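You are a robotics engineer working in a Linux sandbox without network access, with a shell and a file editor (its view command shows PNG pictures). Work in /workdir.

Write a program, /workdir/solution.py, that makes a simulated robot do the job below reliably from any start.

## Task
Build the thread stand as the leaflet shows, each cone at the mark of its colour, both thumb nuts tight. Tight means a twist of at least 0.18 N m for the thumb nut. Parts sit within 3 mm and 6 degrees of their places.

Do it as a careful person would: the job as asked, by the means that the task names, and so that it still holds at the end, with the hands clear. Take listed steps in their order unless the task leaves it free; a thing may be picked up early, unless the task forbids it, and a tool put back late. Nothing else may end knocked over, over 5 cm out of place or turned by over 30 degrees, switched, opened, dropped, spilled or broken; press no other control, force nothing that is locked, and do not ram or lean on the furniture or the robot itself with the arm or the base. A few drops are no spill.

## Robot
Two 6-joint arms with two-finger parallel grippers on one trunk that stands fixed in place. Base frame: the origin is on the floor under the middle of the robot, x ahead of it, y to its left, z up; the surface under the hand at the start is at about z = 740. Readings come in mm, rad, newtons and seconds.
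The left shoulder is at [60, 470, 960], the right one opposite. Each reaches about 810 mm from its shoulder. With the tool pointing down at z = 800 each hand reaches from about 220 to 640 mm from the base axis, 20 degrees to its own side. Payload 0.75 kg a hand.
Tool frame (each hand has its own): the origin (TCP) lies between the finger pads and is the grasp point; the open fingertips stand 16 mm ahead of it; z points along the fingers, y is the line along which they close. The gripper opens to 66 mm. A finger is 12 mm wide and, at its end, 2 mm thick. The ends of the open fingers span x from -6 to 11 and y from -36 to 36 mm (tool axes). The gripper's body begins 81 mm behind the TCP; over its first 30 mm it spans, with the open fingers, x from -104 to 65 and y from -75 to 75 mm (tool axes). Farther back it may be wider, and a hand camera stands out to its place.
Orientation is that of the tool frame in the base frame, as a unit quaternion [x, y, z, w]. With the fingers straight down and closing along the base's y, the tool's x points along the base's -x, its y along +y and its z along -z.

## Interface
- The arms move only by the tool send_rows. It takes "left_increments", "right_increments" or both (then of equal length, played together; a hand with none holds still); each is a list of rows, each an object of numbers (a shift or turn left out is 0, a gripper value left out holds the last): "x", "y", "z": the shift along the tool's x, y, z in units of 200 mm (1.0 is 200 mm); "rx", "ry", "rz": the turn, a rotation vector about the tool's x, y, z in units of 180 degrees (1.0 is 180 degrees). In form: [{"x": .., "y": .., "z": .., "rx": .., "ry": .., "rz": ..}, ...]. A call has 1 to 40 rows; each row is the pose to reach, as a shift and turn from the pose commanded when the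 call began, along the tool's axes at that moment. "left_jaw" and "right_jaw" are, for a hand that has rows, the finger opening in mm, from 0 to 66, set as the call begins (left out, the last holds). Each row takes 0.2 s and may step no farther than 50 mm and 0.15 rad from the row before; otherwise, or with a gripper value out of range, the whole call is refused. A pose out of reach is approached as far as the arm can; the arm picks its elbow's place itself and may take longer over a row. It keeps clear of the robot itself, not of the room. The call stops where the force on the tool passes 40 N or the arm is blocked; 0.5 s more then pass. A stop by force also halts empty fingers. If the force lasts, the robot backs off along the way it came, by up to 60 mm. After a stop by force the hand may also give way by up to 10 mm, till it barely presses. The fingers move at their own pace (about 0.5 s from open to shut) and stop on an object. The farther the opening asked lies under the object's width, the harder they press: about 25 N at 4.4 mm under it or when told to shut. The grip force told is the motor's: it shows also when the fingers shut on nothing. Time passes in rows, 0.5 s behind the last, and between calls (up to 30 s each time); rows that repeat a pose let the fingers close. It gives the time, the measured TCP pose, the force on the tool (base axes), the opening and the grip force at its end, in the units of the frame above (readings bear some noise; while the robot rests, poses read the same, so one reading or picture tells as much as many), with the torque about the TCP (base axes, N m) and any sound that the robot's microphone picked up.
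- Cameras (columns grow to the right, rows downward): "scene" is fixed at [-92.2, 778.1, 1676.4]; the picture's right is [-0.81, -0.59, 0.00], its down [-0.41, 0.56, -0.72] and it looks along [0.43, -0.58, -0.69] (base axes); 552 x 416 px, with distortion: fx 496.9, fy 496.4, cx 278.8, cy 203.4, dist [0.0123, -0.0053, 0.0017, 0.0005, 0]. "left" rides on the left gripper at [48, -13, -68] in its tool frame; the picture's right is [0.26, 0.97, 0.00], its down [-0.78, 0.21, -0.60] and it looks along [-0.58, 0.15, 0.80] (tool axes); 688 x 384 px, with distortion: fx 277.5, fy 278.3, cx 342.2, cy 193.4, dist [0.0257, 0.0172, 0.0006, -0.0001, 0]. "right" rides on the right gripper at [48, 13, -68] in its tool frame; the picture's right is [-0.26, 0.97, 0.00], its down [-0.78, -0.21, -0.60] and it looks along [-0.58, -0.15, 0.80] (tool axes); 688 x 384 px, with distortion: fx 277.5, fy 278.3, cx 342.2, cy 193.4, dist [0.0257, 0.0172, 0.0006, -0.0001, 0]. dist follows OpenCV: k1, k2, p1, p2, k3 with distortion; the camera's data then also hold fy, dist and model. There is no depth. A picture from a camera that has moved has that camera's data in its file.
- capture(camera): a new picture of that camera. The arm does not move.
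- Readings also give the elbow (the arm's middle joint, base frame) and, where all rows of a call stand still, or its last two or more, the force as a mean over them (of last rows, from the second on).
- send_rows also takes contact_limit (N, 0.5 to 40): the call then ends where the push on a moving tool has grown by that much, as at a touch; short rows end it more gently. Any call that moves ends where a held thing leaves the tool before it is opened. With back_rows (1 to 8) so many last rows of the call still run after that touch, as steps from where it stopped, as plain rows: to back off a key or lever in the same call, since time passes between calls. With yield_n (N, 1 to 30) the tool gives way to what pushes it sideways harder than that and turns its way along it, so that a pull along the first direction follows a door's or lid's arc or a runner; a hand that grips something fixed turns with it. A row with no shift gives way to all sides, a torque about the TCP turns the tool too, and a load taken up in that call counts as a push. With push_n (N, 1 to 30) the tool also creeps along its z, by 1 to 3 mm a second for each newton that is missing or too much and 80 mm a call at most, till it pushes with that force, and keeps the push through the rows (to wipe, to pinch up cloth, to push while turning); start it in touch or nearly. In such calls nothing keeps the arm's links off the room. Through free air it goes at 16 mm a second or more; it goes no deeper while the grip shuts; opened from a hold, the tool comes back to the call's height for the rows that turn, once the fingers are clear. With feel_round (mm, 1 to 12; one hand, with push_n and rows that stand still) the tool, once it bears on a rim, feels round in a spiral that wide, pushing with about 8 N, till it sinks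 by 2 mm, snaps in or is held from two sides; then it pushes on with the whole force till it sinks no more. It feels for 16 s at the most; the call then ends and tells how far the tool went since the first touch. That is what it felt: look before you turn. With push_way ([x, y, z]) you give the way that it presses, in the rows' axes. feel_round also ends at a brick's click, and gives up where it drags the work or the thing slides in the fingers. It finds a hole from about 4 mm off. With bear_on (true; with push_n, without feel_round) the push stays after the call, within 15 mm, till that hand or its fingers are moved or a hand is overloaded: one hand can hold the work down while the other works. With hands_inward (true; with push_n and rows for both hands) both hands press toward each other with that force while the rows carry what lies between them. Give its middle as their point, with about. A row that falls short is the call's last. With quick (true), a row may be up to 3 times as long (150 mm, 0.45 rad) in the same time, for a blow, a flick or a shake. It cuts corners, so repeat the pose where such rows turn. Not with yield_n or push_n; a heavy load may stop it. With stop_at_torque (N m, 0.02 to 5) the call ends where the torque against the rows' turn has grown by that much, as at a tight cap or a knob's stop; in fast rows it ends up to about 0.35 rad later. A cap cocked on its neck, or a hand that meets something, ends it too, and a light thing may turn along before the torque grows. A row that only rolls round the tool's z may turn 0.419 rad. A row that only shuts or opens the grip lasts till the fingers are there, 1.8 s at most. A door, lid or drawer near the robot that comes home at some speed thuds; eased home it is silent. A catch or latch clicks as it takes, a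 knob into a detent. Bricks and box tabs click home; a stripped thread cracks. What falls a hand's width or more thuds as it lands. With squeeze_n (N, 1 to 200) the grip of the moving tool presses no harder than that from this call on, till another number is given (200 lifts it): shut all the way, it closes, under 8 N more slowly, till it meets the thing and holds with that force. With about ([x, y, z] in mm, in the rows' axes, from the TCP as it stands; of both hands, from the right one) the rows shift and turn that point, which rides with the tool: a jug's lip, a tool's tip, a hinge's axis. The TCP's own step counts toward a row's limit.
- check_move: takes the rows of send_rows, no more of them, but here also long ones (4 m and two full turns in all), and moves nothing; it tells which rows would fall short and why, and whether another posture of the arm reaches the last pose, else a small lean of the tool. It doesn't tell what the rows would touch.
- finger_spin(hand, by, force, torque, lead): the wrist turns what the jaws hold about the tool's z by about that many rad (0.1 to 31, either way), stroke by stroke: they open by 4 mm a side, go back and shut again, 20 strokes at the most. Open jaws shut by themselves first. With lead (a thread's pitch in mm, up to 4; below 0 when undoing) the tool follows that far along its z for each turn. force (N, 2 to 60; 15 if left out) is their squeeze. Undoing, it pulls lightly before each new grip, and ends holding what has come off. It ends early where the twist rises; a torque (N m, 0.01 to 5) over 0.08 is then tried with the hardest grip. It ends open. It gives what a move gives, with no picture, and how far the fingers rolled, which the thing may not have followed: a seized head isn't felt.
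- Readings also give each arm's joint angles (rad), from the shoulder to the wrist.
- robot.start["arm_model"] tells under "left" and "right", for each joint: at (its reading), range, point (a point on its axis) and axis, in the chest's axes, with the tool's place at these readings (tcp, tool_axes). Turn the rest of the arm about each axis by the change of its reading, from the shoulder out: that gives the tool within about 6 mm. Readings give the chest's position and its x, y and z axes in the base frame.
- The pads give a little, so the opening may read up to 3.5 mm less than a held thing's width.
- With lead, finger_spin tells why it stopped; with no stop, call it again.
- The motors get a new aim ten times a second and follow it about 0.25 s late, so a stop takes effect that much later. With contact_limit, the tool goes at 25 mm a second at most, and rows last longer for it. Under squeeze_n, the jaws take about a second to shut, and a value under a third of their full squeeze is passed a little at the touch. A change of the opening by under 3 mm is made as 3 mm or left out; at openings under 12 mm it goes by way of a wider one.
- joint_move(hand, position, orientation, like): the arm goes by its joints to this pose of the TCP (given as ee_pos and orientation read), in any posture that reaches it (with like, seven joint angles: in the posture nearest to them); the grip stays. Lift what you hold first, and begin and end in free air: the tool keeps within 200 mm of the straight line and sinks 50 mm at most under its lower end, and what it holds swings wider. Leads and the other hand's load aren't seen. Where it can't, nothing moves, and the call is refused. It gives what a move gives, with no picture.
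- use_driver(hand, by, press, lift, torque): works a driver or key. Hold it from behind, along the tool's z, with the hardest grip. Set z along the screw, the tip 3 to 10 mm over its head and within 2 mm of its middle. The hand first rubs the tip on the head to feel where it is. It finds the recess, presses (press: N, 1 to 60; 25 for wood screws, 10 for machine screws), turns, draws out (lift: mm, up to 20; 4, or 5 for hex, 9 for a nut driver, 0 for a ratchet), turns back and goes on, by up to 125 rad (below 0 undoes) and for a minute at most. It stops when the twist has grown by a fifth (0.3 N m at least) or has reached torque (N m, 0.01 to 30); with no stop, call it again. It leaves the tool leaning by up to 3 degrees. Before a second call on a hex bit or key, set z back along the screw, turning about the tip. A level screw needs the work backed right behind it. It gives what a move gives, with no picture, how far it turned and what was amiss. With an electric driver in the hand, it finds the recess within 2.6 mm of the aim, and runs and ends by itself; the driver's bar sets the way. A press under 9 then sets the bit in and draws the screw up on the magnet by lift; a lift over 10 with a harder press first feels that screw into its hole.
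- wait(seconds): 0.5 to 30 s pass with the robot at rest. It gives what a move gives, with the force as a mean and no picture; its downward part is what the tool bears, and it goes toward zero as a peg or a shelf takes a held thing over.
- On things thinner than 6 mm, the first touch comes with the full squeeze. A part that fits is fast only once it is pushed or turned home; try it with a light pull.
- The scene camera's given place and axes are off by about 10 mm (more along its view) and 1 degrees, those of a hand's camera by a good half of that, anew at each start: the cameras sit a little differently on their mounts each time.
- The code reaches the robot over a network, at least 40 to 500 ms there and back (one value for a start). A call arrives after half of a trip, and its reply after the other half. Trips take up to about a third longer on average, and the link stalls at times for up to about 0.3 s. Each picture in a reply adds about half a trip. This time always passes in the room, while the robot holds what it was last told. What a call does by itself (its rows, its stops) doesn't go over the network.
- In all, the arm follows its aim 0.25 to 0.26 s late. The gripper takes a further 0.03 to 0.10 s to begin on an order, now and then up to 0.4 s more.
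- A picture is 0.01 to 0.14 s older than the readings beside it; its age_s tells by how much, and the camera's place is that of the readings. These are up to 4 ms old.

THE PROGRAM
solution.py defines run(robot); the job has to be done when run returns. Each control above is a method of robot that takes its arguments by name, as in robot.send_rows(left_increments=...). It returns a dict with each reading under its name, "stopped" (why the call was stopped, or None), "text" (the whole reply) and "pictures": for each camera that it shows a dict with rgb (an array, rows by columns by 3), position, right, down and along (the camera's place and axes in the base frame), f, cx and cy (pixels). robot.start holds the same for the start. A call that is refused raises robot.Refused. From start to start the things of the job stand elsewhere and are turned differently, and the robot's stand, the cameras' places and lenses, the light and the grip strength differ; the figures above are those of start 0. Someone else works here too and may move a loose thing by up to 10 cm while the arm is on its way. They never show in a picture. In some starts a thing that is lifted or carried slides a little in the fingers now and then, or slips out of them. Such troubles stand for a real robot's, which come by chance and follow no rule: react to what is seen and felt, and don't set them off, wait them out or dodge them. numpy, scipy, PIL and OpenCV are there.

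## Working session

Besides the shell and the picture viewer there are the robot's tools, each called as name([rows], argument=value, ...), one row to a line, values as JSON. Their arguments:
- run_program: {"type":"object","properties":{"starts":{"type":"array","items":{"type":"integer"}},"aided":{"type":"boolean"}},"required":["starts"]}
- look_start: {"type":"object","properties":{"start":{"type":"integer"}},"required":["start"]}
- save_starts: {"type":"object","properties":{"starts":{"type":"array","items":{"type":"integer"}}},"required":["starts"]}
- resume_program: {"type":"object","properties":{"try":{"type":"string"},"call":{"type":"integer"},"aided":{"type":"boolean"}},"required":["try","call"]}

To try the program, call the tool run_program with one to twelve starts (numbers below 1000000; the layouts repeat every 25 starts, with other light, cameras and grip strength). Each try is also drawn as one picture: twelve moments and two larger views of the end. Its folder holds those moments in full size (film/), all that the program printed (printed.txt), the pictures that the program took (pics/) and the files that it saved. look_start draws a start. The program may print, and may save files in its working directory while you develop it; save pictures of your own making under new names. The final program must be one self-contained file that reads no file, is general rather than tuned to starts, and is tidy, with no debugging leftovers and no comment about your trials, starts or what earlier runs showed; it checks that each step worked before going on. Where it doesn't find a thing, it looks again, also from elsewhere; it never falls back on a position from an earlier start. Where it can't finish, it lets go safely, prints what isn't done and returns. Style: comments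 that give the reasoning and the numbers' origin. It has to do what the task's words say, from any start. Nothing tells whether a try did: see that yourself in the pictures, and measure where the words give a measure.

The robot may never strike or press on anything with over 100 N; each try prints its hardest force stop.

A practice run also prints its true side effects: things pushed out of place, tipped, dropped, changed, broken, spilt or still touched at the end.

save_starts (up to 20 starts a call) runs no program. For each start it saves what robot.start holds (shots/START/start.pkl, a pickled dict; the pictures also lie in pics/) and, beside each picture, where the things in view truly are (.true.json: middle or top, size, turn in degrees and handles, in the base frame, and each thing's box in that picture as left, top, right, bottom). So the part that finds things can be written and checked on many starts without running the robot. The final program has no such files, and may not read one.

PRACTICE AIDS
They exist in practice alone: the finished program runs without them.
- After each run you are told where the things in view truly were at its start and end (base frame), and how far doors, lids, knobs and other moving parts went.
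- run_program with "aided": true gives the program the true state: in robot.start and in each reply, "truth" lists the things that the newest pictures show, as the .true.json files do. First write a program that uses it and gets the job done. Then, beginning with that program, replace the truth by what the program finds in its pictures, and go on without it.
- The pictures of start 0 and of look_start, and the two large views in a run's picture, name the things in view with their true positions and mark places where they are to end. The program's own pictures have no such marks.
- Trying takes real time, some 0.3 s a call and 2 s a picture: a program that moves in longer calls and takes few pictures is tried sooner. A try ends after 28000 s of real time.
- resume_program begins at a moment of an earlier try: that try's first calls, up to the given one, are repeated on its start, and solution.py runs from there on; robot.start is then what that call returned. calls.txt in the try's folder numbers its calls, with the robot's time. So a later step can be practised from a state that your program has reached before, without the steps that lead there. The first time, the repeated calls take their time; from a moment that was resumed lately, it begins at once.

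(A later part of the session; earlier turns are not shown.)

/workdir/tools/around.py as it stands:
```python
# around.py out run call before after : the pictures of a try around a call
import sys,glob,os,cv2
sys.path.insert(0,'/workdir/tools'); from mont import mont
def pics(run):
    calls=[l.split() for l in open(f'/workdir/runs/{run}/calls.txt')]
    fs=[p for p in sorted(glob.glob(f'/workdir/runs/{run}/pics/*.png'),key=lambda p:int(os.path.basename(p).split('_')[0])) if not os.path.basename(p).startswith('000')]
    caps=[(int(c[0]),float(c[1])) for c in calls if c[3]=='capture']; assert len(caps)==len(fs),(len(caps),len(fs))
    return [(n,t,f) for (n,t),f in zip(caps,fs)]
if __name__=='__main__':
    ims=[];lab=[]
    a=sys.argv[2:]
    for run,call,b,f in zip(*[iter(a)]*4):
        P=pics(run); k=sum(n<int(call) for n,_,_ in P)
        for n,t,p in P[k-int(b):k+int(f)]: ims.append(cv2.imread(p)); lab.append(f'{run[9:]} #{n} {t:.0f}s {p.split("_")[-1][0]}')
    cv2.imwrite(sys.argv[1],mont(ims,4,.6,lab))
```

View /tmp/m1.png

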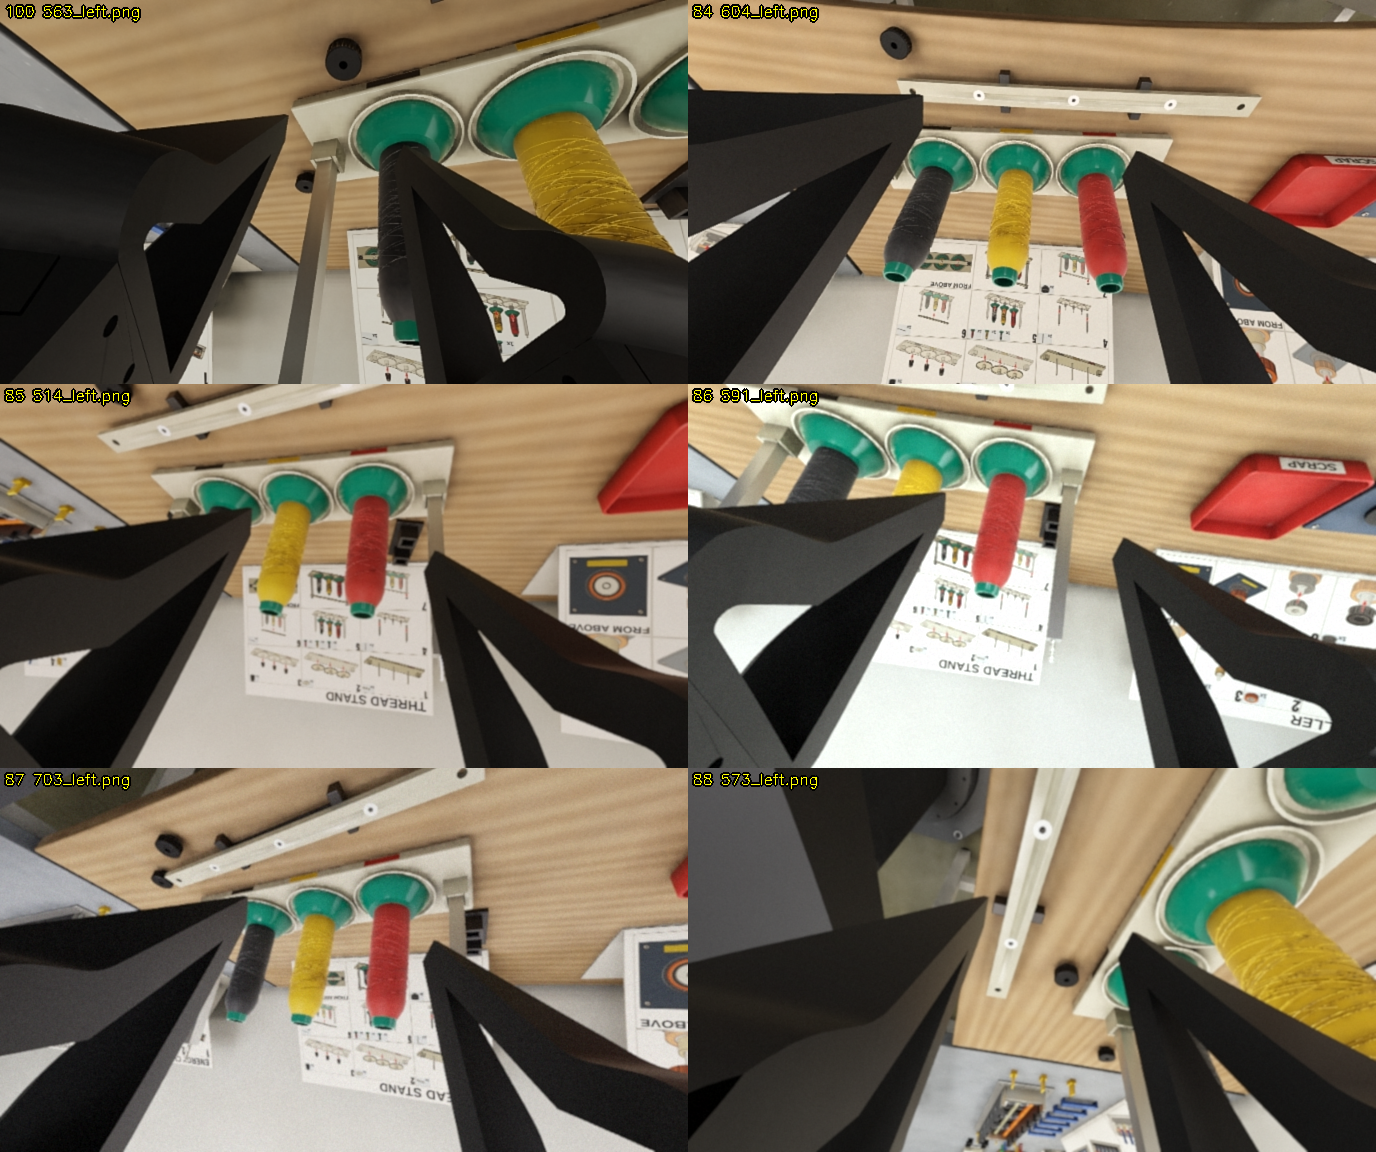

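View /tmp/m2.png

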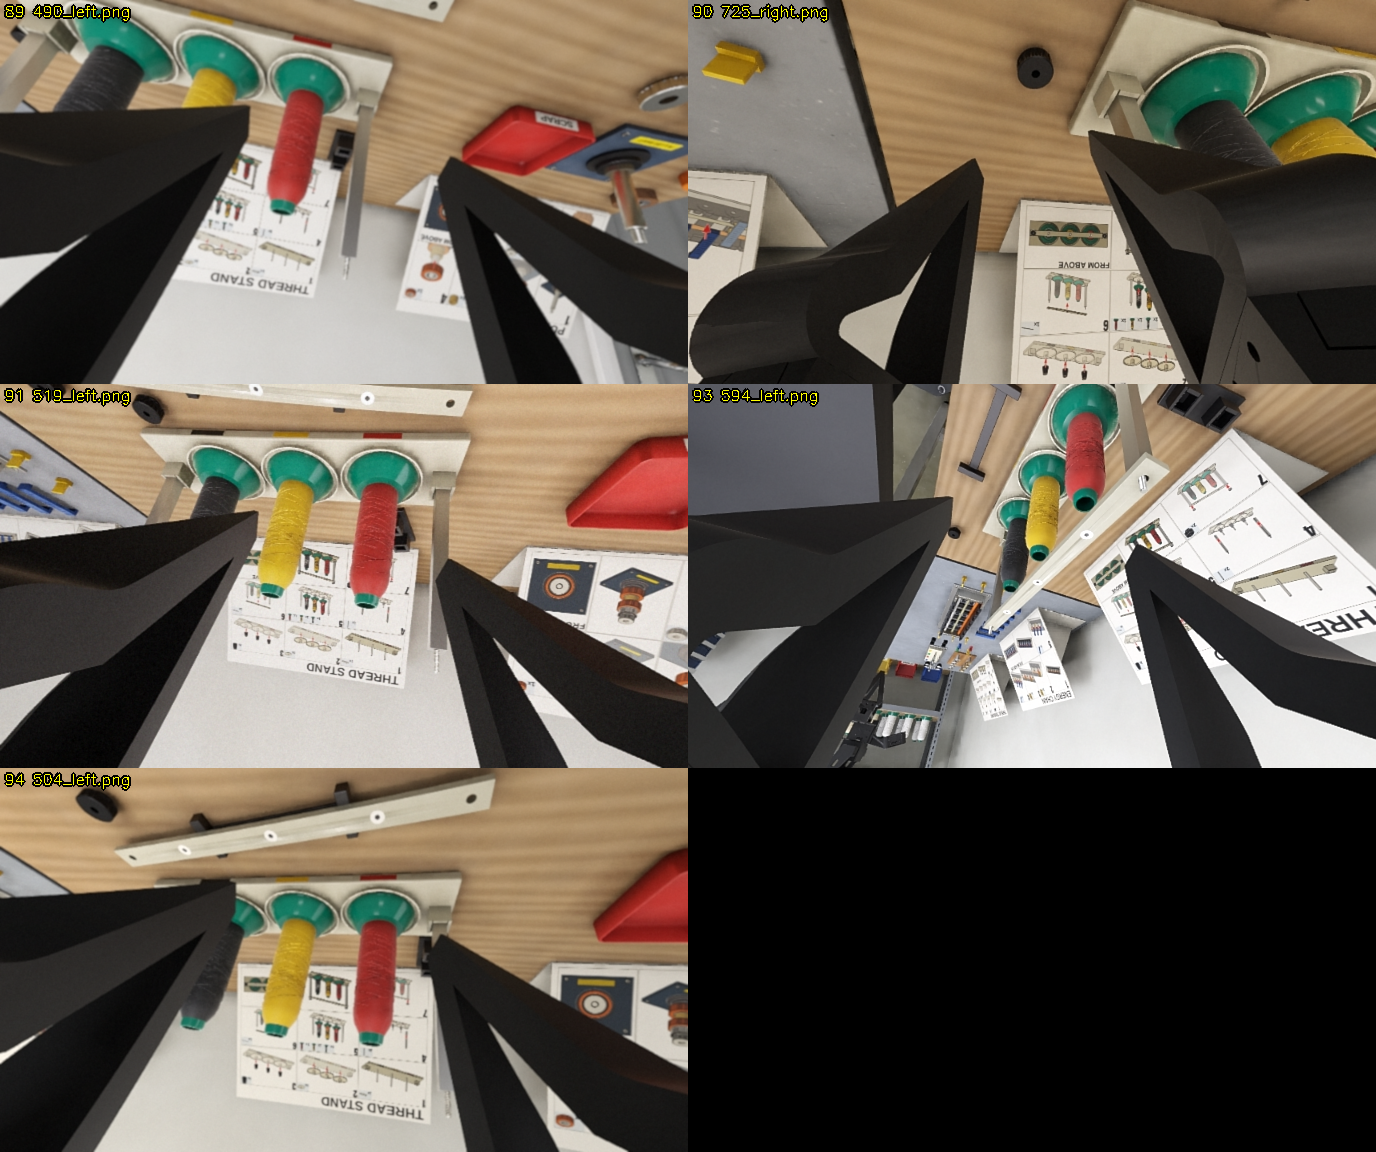

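```bash
cd /workdir && OMP_NUM_THREADS=1 python3 tools/around.py /tmp/a.png 035_start92 400 16 16
```

```text
(no output)
```

View /tmp/a.png

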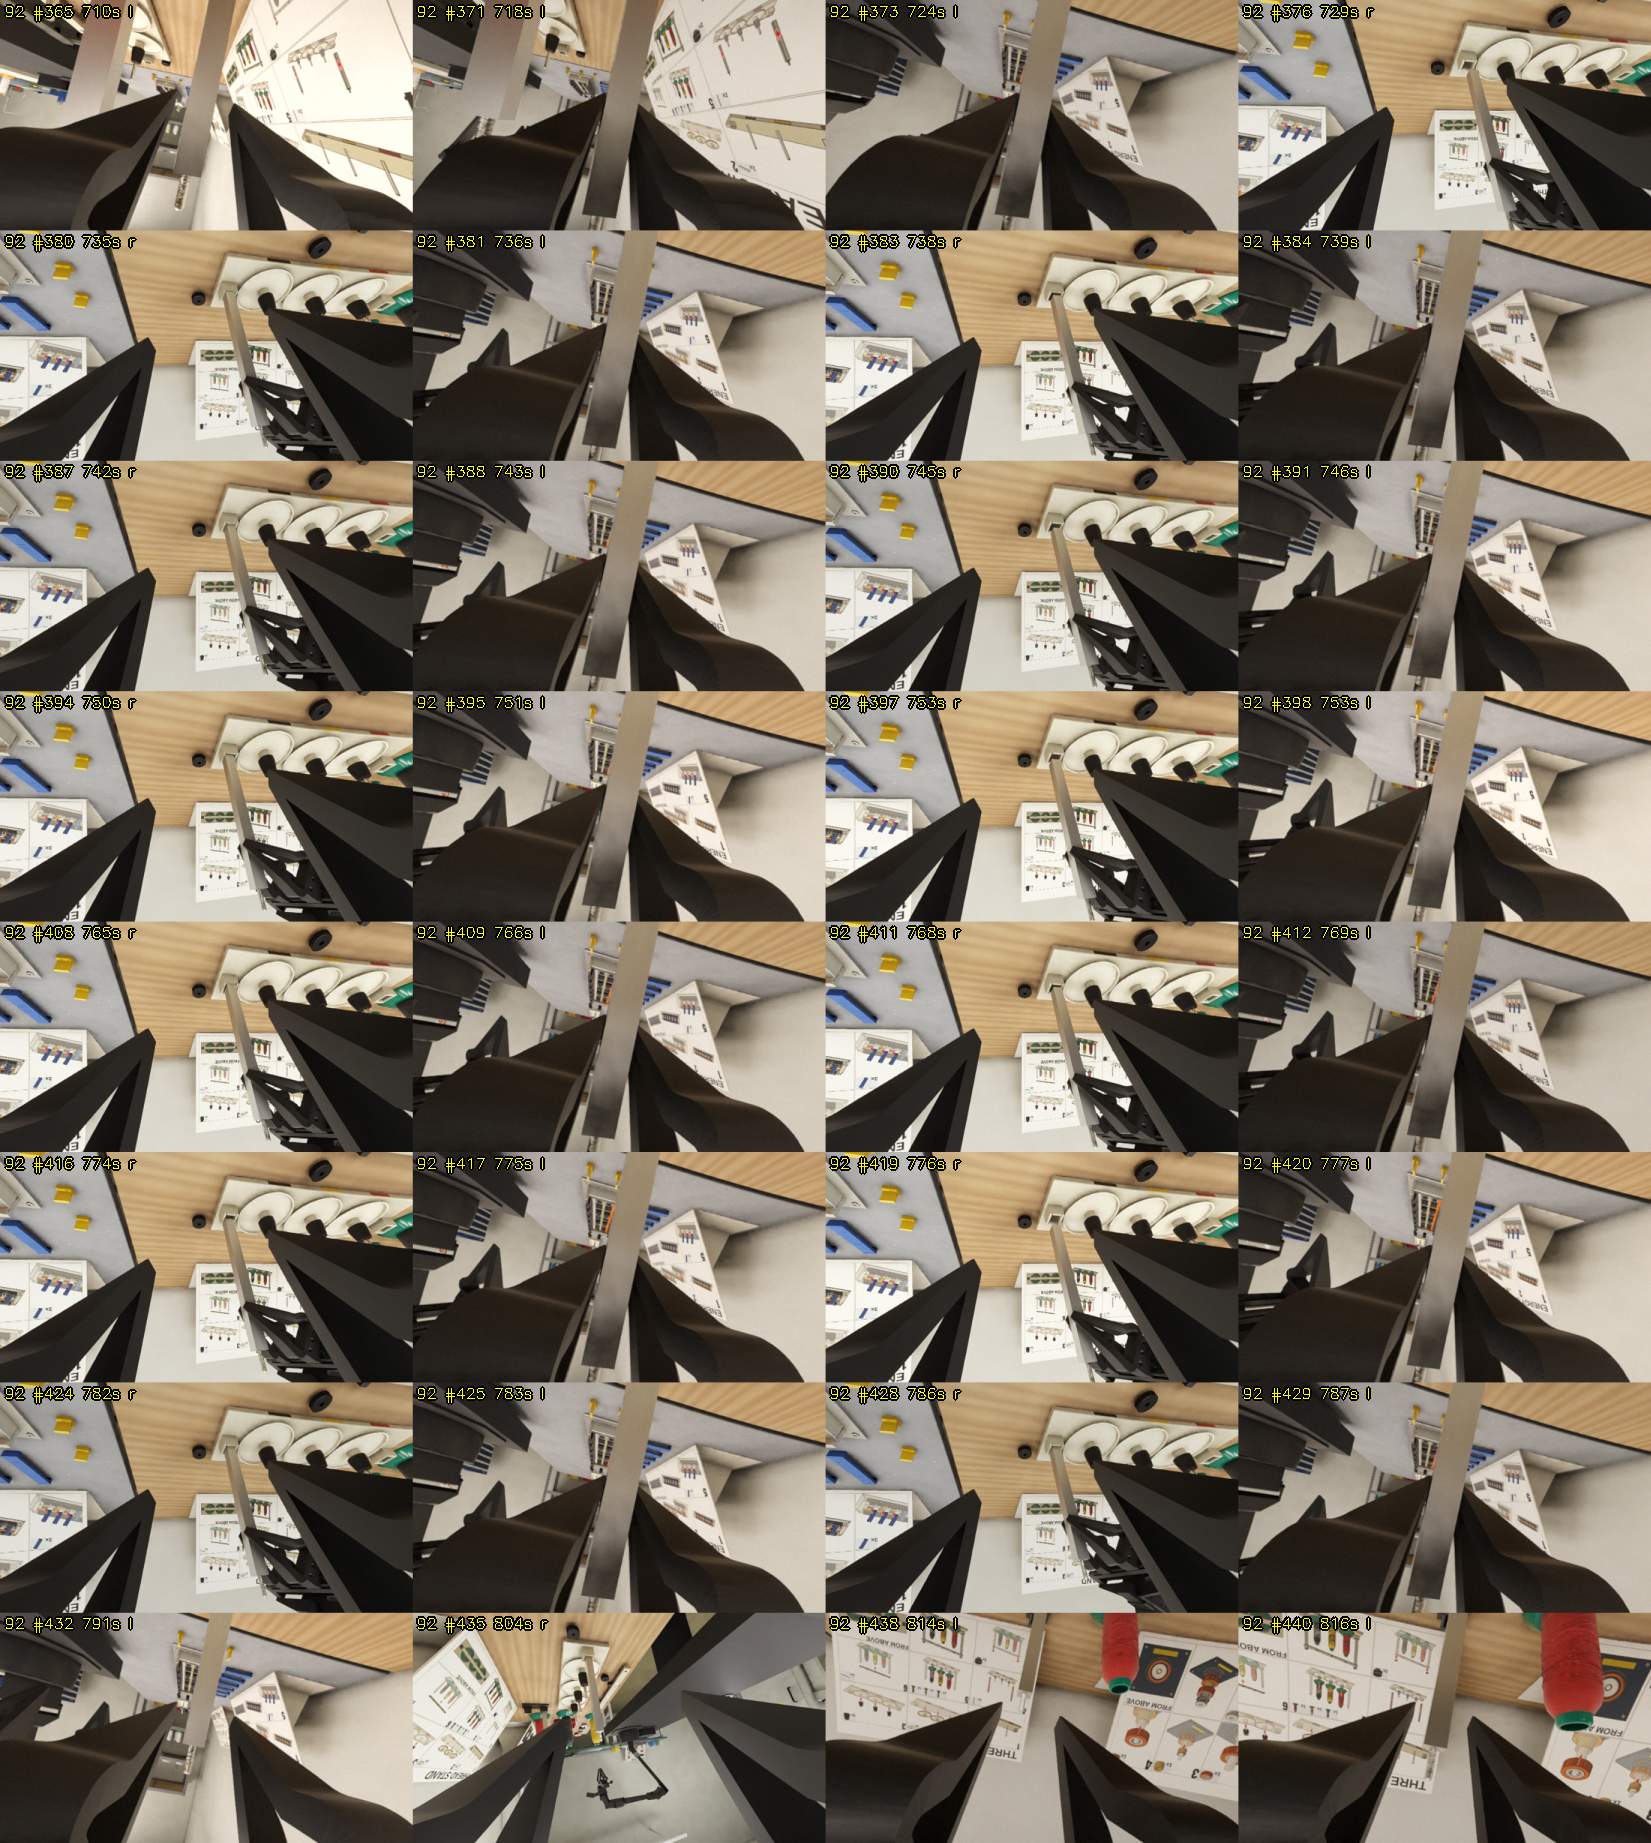

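View /workdir/runs/035_start88/film.png

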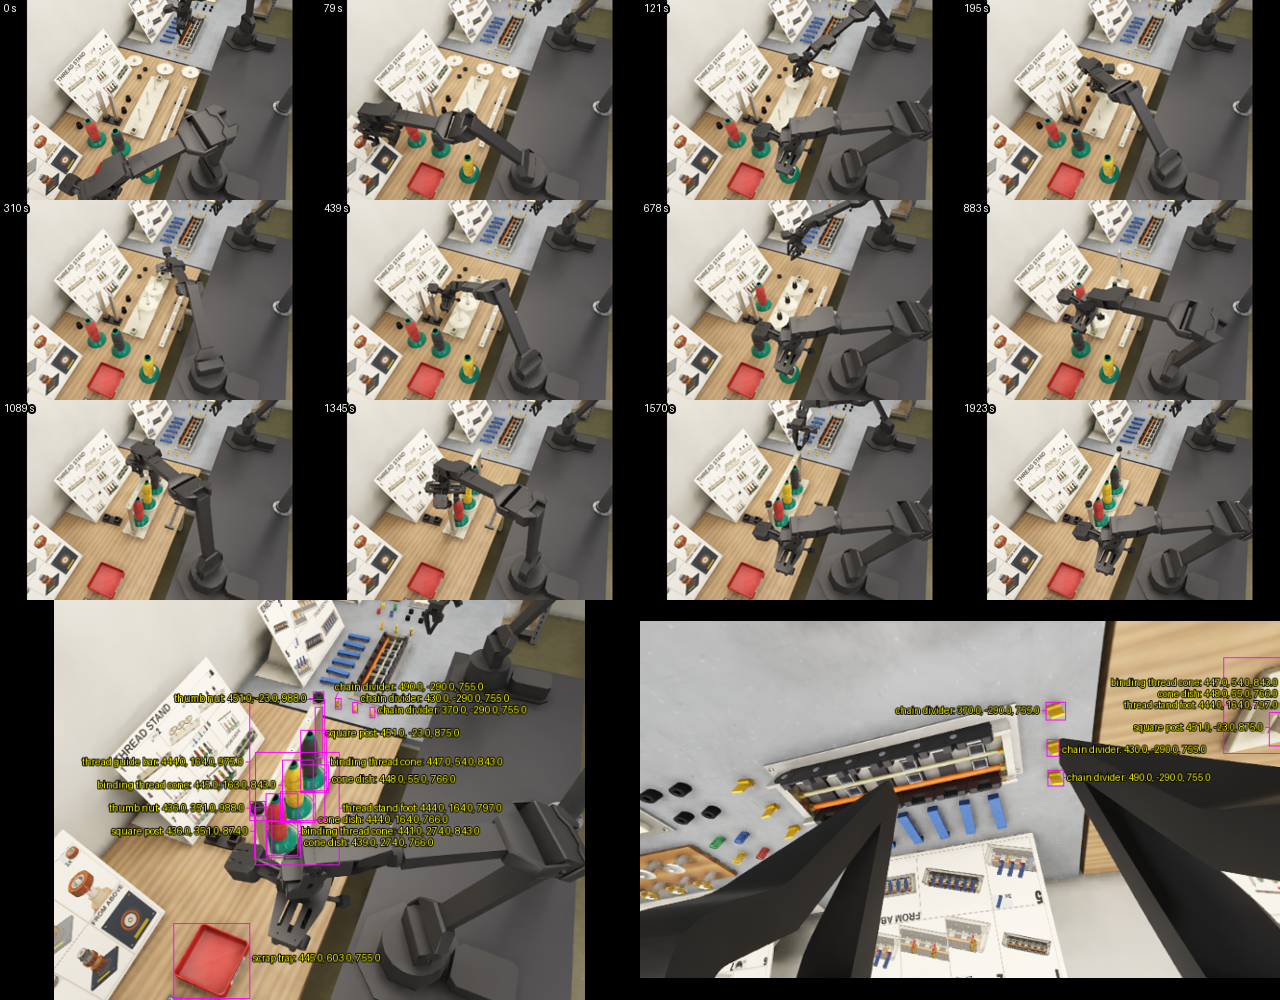

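```bash
cd /workdir && OMP_NUM_THREADS=1 python3 tools/around.py /tmp/a.png 035_start92 440 0 24 && awk '$1>=470 && $1<=520' runs/035_start92/calls.txt | tr '\n' ';'
```

```text
470 859.3 s capture;471 860.2 s capture;472 863.4 s send_rows;473 865.6 s send_rows;474 865.8 s capture;475 871.6 s send_rows;476 875.4 s send_rows;477 876.7 s send_rows;478 876.8 s capture;479 883.3 s send_rows;480 883.5 s capture;481 888.3 s send_rows;482 888.5 s capture;483 893.3 s send_rows;484 893.5 s capture;485 897.0 s send_rows;486 897.1 s capture;487 902.3 s send_rows;488 902.5 s capture;489 904.2 s send_rows;490 910.4 s send_rows;491 910.5 s capture;492 912.9 s send_rows;493 913.0 s capture;494 914.9 s send_rows;495 915.0 s capture;496 916.7 s send_rows;497 917.9 s send_rows;498 919.2 s send_rows;499 920.5 s send_rows;500 923.5 s send_rows;501 923.7 s capture;502 926.1 s send_rows;503 926.2 s capture;504 928.6 s send_rows;505 928.7 s capture;506 930.6 s send_rows;507 930.7 s capture;508 932.4 s send_rows;509 933.6 s send_rows;510 934.9 s send_rows;511 936.1 s send_rows;512 939.2 s send_rows;513 939.4 s capture;514 947.7 s send_rows;515 949.0 s send_rows;516 949.1 s capture;517 956.1 s send_rows;518 959.1 s send_rows;519 959.3 s capture;520 965.5 s send_rows;
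```

View /tmp/a.png

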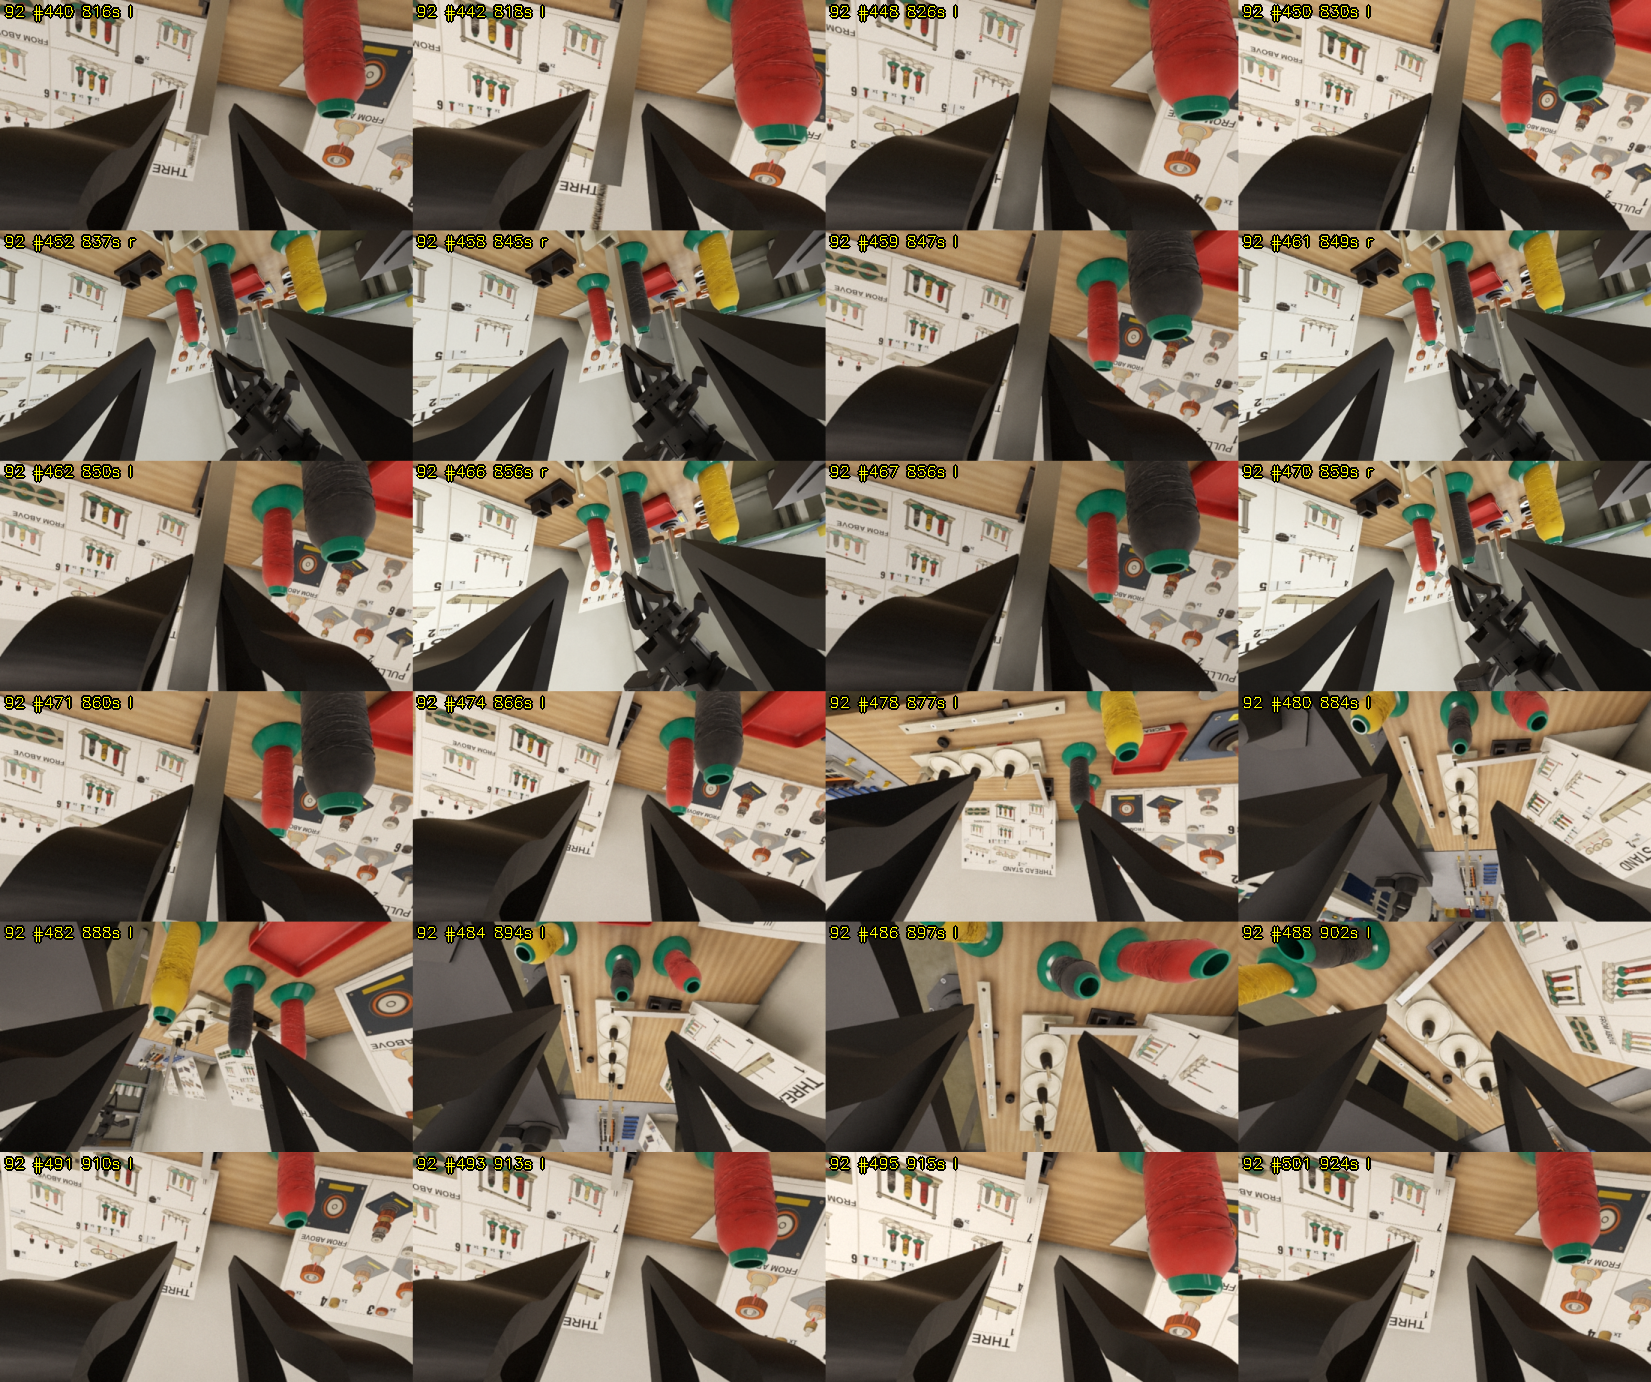

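```bash
cd /workdir && cat src/i_handle.py
```

```text
# ----------------------------------------------------------------------------
# Handling: looking round, picking, carrying, fitting and screwing parts.
# ----------------------------------------------------------------------------

# Tool poses (x, y, z, azimuth, lean), higher than any part, whose pictures cover the work place.
SURVEY = {"left": [(300, 200, 1080, 0, 5), (420, 140, 1060, 10, 10), (440, 420, 1070, -10, 15),
                   (270, 450, 1080, -25, 0)],
          "right": [(400, -100, 1040, 45, 15), (270, -40, 1080, 10, 0), (400, -220, 1050, 10, 12),
                    (270, -260, 1060, 15, 0)]}
PARKED = {"left": (250, 560, 1060, 0, 5), "right": (250, -400, 1040, 0, 5)}

# On its place: how a part may be off by its play, or by not being quite down.
PLAY = {DISH: spread(0.5, 2, 1), HOLDER: spread(0.5, 2, 1), POST: POST_PLAY + spread(0, 2),
        CONE: spread(1.5, 2, 1), BAR: spread(2, 2, 0.4, 0.4), NUT: spread(0.7, 2, 1)}

# The twist read on a free nut is the wrist's friction, up to 0.07 N m with a noise of 0.025.
# Once the nut bears on the bar it grows by about 0.6 N m a radian; 0.18 is asked for.
# A grip of 25 N slips at about 0.3, and then reads anything from there down.
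BEARING, ENOUGH, TIGHT = 0.13, 0.24, 0.33
TURN_STEP = 0.11
PITCH, MOST_TURNS = 1.0, 11         # an M6 thread; the nut has under 7 mm to go


def tool_at(x, y, z, azimuth, lean):
    return pose((x, y, z), leaning(azimuth * DEG, lean * DEG))


class Place:
    """Where a part belongs, on a parent or on the bench (None).  The part goes on from rise mm
    higher up, finds its way in from catch mm off, and comes to rest short mm too high."""

    def __init__(self, name, kind, parent, local, rise=0.0, catch=1.0, short=0.0):
        self.name, self.kind, self.parent, self.local = name, kind, parent, local
        self.rise, self.catch, self.short = rise, catch, short
        self.part, self.done, self.faults = None, False, 0
        self.twists = []        # those read while a nut was turned here

    @property
    def pose(self):
        return self.parent.pose @ self.local if self.parent else self.local

    def gates(self, arm):
        """The points of the part that have to find their way in, one after the other.  Each
        comes with a function: the part's pose as that point enters, aimed an offset beside."""
        return [(np.zeros(3), lambda offset: shifted(self.pose, (*offset, self.rise)))] if self.rise else []


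def is_tight(twists):
    """A nut keeps the highest twist that it has been given.  Three readings have to show that,
    or the last two; the longer the fingers have been slipping, the less margin is asked."""
    bearing = sorted(twist for twist in twists if twist > BEARING)
    return sum(twists[-2:]) / 2 > TIGHT or sum(bearing[-3:]) / 3 > max(TIGHT - 0.007 * len(bearing), ENOUGH)


class Hunt:
    """Where to try next for a hole that is believed at offset 0: each try that
    meets the rim makes the offsets within catch of it less likely."""

    def __init__(self, catch):
        self.catch = catch
        self.offsets = np.dstack(np.mgrid[-14:15, -14:15]).reshape(-1, 2) * catch / 3
        self.odds = (1 + (self.offsets ** 2).sum(1) / catch ** 2 / 3) ** -2.5

    def caught(self, offsets):
        return np.exp(-(cdist(offsets, self.offsets) / self.catch) ** 4)

    def best(self):
        return self.offsets[np.argmax(self.caught(self.offsets) @ self.odds)]

    def failed(self, offsets):
        self.odds *= 1 - 0.85 * self.caught(offsets).mean(0)


class Handler(Planner):
    def travel(self, arm, T):
        arm.find_aim()
        arm.follow(self.route(arm, arm.joints(T)))

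    def park(self, arm):
        T = tool_at(*PARKED[arm.side])
        if np.linalg.norm((arm.pose - T)[:3, 3]) > 40:
            self.travel(arm, T)

    def by_nearness(self, point):
        return sorted(self.arms, key=lambda arm: np.linalg.norm(arm.shoulder[:3, 3] - point))

    def go_see(self, arm, *view):
        """Takes the arm to a vantage and looks.  Gives the shot, or None if there is no vantage."""
        T = self.vantage(arm, *view)
        if T is None:
            return None
        self.travel(arm, T)
        if arm.gap < FULL_GAP - 3 and not arm.load:
            arm.set_jaw(FULL_GAP)
        return self.look(arm)

    def inspect(self, points, distance, slant, arms=None):
        """Goes to look at these points with the first arm that has a view of them.  Gives the shot, or None."""
        for arm in arms or self.by_nearness(np.mean(points, 0)):
            self.park(arm.other)
            shot = self.go_see(arm, points, distance, slant)
            if shot:
                return shot
        return None

    def survey(self):
        """Looks over the work place with both hands.  A second survey starts afresh, from other places."""
        shots = []
        self.belief.forget()
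        for part in self.parts:
            part.lost = part is not self.leaflet
        self.park(self.right)
        for arm in self.arms:
            for place in SURVEY[arm.side]:
                other = self.random.uniform(-1, 1, 5) * (40, 50, 0, 25, 5) * min(self.setbacks, 1)
                self.travel(arm, tool_at(*place + other))
                shots.append(self.shoot(arm, fingers=True))
            self.park(arm)
        self.chart(shots)

    def seek(self):
        """Takes some looks for lost parts: at what may be one, else where they are likeliest by then."""
        points = apply(self.leaflet.pose, WORK_PLACE)
        near, followed = cdist(points, points) < 90, []
        for looks in itertools.count():
            hints = [hint for hint in self.trace()
                     if sum(np.linalg.norm(hint.mean(0) - old) < 50 for old in followed) < 4]
            if not self.lost() or looks == 10:
                return
            # From this far all of the part is in view, and the fingers are above it however it stands.
            distance = 190 + 0.8 * max(max(part.kind.high[2], part.kind.radius) for part in self.lost())
            if hints:
                followed.append(hints[0].mean(0))
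                self.inspect(hints[0], distance, self.random.uniform(18, 40))
            else:
                patch = near[np.argmax(near @ self.odds)]
                self.inspect(points[patch], max(distance, 290), self.random.uniform(15, 40))
                self.odds[patch] *= 0.6

    def pick(self, move):
        arm, part, hold, planned = move.arm, move.part, move.hold, move.part.pose

        def tool(distance):
            return backed(part.pose @ move.grip, distance)

        def still_there():
            shot = self.look(arm)
            if part not in self.known() or np.linalg.norm((part.pose - planned)[:3, 3]) > 8:
                raise Trouble(f"the {part.kind.name} has been moved")
            return part in shot.fits

        self.park(arm.other)
        if arm.gap > hold.opening + 3:
            arm.set_jaw(hold.opening)
        far = arm.joints(tool(APPROACH + 90))       # a first look, before the hand is among the things
        if in_range(far, 0.05) and self.clearance(arm, far, arm.gap, travelling=True) > 15:
            self.travel(arm, tool(APPROACH + 90))
            still_there()
        self.travel(arm, tool(APPROACH))
        if arm.gap < hold.opening - 3:
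            arm.set_jaw(hold.opening)
        seen = still_there()
        arm.way_out = arm.pose[:3, 3]
        arm.glide(tool(APPROACH / 3))
        if not (still_there() or seen):
            self.lose(part)
            raise Trouble(f"the {part.kind.name} is not in view")
        arm.glide(tool(5), 4)
        arm.settle(tool(0), hold.pinch)
        self.grip(arm, part, hold.length if abs(move.grip[2, 1]) > 0.9 else hold.width)
        # The pads centre the part and set it parallel to themselves.
        pinch, lift = pose(hold.pinch), raised(arm.pose, part.lift)
        off = untwist(inverse(arm.pose @ pinch) @ part.pose @ move.grip @ pinch) * (1, 0, 1, 0, 1, 0)
        local = pinch @ twist(off) @ inverse(move.grip @ pinch)
        slip = part.kind.slip(inverse(local) @ pinch)
        part.rest(arm, local, slip / 30, slip, 0)
        arm.load, arm.held_gap, arm.pinch, arm.way_out = part, arm.gap, hold.pinch, lift[:3, 3]
        arm.glide(lift, 5, free=False)
        arm.way_out = None
        self.look(arm)

    def grip(self, arm, part, width):
        arm.set_jaw(0)
        if not -4 < arm.gap - width < 2:       # the pads give by up to 3.5 mm
            raise Trouble(f"the fingers missed the {part.kind.name}")

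    def face(self, arm, place):
        """Of the turns about its axis that leave the load the same, takes the best for this place as its own."""
        part = arm.load
        scores, grips = self.rate(arm, part.kind, place.pose[None], inverse(part.local)[None], place.rise)
        if scores[0, 0] == -np.inf:
            raise Trouble(f"the {part.kind.name} cannot be set down as it is held")
        part.rename(inverse(grips[0, 0] @ part.local))
        part.held_at(part.local)

    def witnesses(self, arm, place):
        """The hand's own camera looks down along a post, and can hardly tell a slide in the fingers from
        a swing.  So the other hand watches from the side, if it can get there.  Gives a list of it, or none."""
        points = apply(place.pose, np.outer((25, 60, 100, 140, POST_TOP), UP))
        with contextlib.suppress(Trouble):
            if place.kind is POST and place.rise and any(
                    self.go_see(arm.other, points, distance, 60, arm.pose[:3, 1]) for distance in (270, 360)):
                return [arm.other]
        return []

    def put(self, arm, place):
        part, planned, offset = arm.load, place.pose, (0, 0)

        def tool(height):
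            return shifted(place.pose, (*offset, height)) @ inverse(part.local)

        def off_place():
            return (part.pose - place.pose)[:3, 3]

        def watch():
            for eye in eyes:
                self.look(eye)

        self.park(arm.other)
        self.face(arm, place)
        self.travel(arm, tool(place.rise + 22))
        self.look(arm)
        eyes = self.witnesses(arm, place) + [arm]
        if place.parent and (place.parent not in self.known() or np.linalg.norm((place.pose - planned)[:3, 3]) > 8):
            raise Trouble(f"the {place.parent.kind.name} has been moved")
        arm.way_out = tool(place.rise + 22)[:3, 3]
        for hole, entry in place.gates(arm):
            self.thread(arm, hole, entry, place.catch, watch)
        if place.rise and place.catch < 2:      # a snug part shows where its pin truly is
            offset = off_place()[:2]
        height, last = off_place()[2], place.short + 4
        for height in np.linspace(height, last, int(np.ceil((height - last) / 25)) + 1)[1:] if height > last else []:
            arm.glide(tool(height), 5, free=False)
        for press, allowed in ((1.5, 3.5), (5.0, 10.0 + 4 * self.setbacks)):      # let go a little high, it drops home
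            arm.glide(tool(place.short - press), 2.5, free=False)
            watch()
            highest = (apply(part.pose, part.kind.outline) - apply(place.pose, part.kind.outline))[:, 2].max()
            if highest < place.short + allowed:
                return self.release(arm, place)
        raise Trouble(f"the {part.kind.name} does not go down")

    def thread(self, arm, hole, entry, catch, watch):
        """Taps until this point of the load has gone in by half the depth of a tap, and not down beside its way in."""
        part, hunt = arm.load, Hunt(catch)
        for _ in range(12):
            offset = hunt.best()
            beside = arm.tap(entry(offset) @ inverse(part.local), apply(part.local, hole), 0.4 * catch)
            watch()
            off = apply(part.pose, hole) - apply(entry((0, 0)), hole)
            if off[2] < -TAP / 2 and np.linalg.norm(off[:2]) < catch + 4:
                return
            hunt.failed([offset + beside, off[:2]])
            arm.glide(raised(arm.pose, TAP - off[2]), 4, free=False)
            watch()
        raise Trouble(f"the {part.kind.name} does not go on")

    def release(self, arm, place):
        part, way_out = arm.load, backed(arm.pose, APPROACH)
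        self.seat(part, place)
        arm.load, arm.way_out = None, way_out[:3, 3]
        arm.set_jaw(arm.opening)
        arm.glide(way_out, 7)
        arm.way_out = None
        self.look(arm)

    def seat(self, part, place):
        """Takes a part that has left the fingers to be on this place, till pictures tell better."""
        if part.fallen:
            part.rest(None, part.pose, part.kind.askew(3), part.kind.askew(3), LIFT)
        elif place.parent is None:
            level = standing(*part.pose[:2, 3], part.kind.lowest(place.pose), yaw_of(part.pose))
            part.stand(level, part.kind.level(2 + 10 * tilt_of(part.pose)))
        else:
            local, play = inverse(place.parent.pose) @ raised(place.pose, place.short), PLAY[part.kind]
            part.rest(place.parent, local, play / 2, play, place.rise + 16)
            part.place, place.part, place.twists = place, part, []
            self.foot.loosen(FOOT.level(0.5))

    def stroke(self, arm, nut):
        """Tool poses about a nut's foot for one clockwise stroke.  The fingers point straight down
        if the arm reaches that far; else they lean, and the whole hand swings round the nut."""
        angles = np.arange(20, -21, -1) * TURN_STEP
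        azimuth = np.arctan2(*(nut.pose - arm.shoulder)[1::-1, 3])
        for lean in np.array([0, 15, 20, 25, 30, 35, 40]) * DEG:
            grips = pose((13 + 5 * np.sin(lean)) * UP, leaning(azimuth + angles, lean)) @ pose(-11 * UP)
            q = arm.joints(np.array([shifted(grips, nut.pose[:3, 3] + height * UP) for height in (-7, 0, 45)]))
            good = (in_range(q, 0.05) & (np.abs(q[..., 3]) < 1.1)).all(0)
            good &= self.clearance(arm, q[1], HOLDS[NUT].opening, [nut]) > NARROW
            within = np.abs(angles) < np.abs(angles[~good]).min(initial=np.inf)
            if within.sum() * TURN_STEP > 1.6:
                return grips[within]
        raise Trouble(f"the {arm.side} arm cannot turn the {nut.kind.name}")

    def tighten(self, place):
        """Screws a nut down stroke by stroke, till the twist shows that it is tight.  Once it bears, the
        twist is read after each row, and the fingers grip anew before they can work their way off it."""
        nut, twists = place.part, place.twists
        arm = self.by_nearness(nut.pose[:3, 3])[0]
        grips, done = self.stroke(arm, nut), 0

        def tools(height=0.0):
            return shifted(grips, nut.pose[:3, 3] + height * UP)

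        self.park(arm.other)
        self.travel(arm, tools(40)[0])
        arm.set_jaw(HOLDS[NUT].opening)
        if nut not in self.look(arm).fits:
            raise Trouble(f"the {nut.kind.name} is not in view")
        arm.way_out = arm.pose[:3, 3]
        arm.glide(tools(4)[0], 6)
        for _ in range(int(2 * np.pi * MOST_TURNS / (TURN_STEP * (len(grips) - 1)))):
            if done:
                arm.follow(arm.joints(tools(2))[done::-1])
            self.look(arm)
            arm.settle(tools()[0], 11 * UP)
            self.grip(arm, nut, HOLDS[NUT].width)
            path, done, slow = arm.joints(tools()) - arm.joints(tools()[0]) + arm.q, 0, 0
            while done < len(path) - 1 and slow < 6 and not is_tight(twists):
                rows = path[done + 1:][:4 if max(twists[-4:], default=0) < BEARING else 1]
                arm.follow(rows, free=False)
                twists.append(arm.torque[2])
                done, slow = done + len(rows), slow + (len(rows) == 1)
            arm.way_out = tools(40)[done][:3, 3]
            arm.set_jaw(arm.opening)
            nut.local = raised(nut.local, -PITCH * done * TURN_STEP / (2 * np.pi))
            nut.loosen(spread(0.2, 0.5))
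            if is_tight(twists):
                break
        arm.glide(tools(40)[done], 6)
        arm.way_out = None
        if not is_tight(twists):
            raise Trouble(f"the {nut.kind.name} does not get tight")
```

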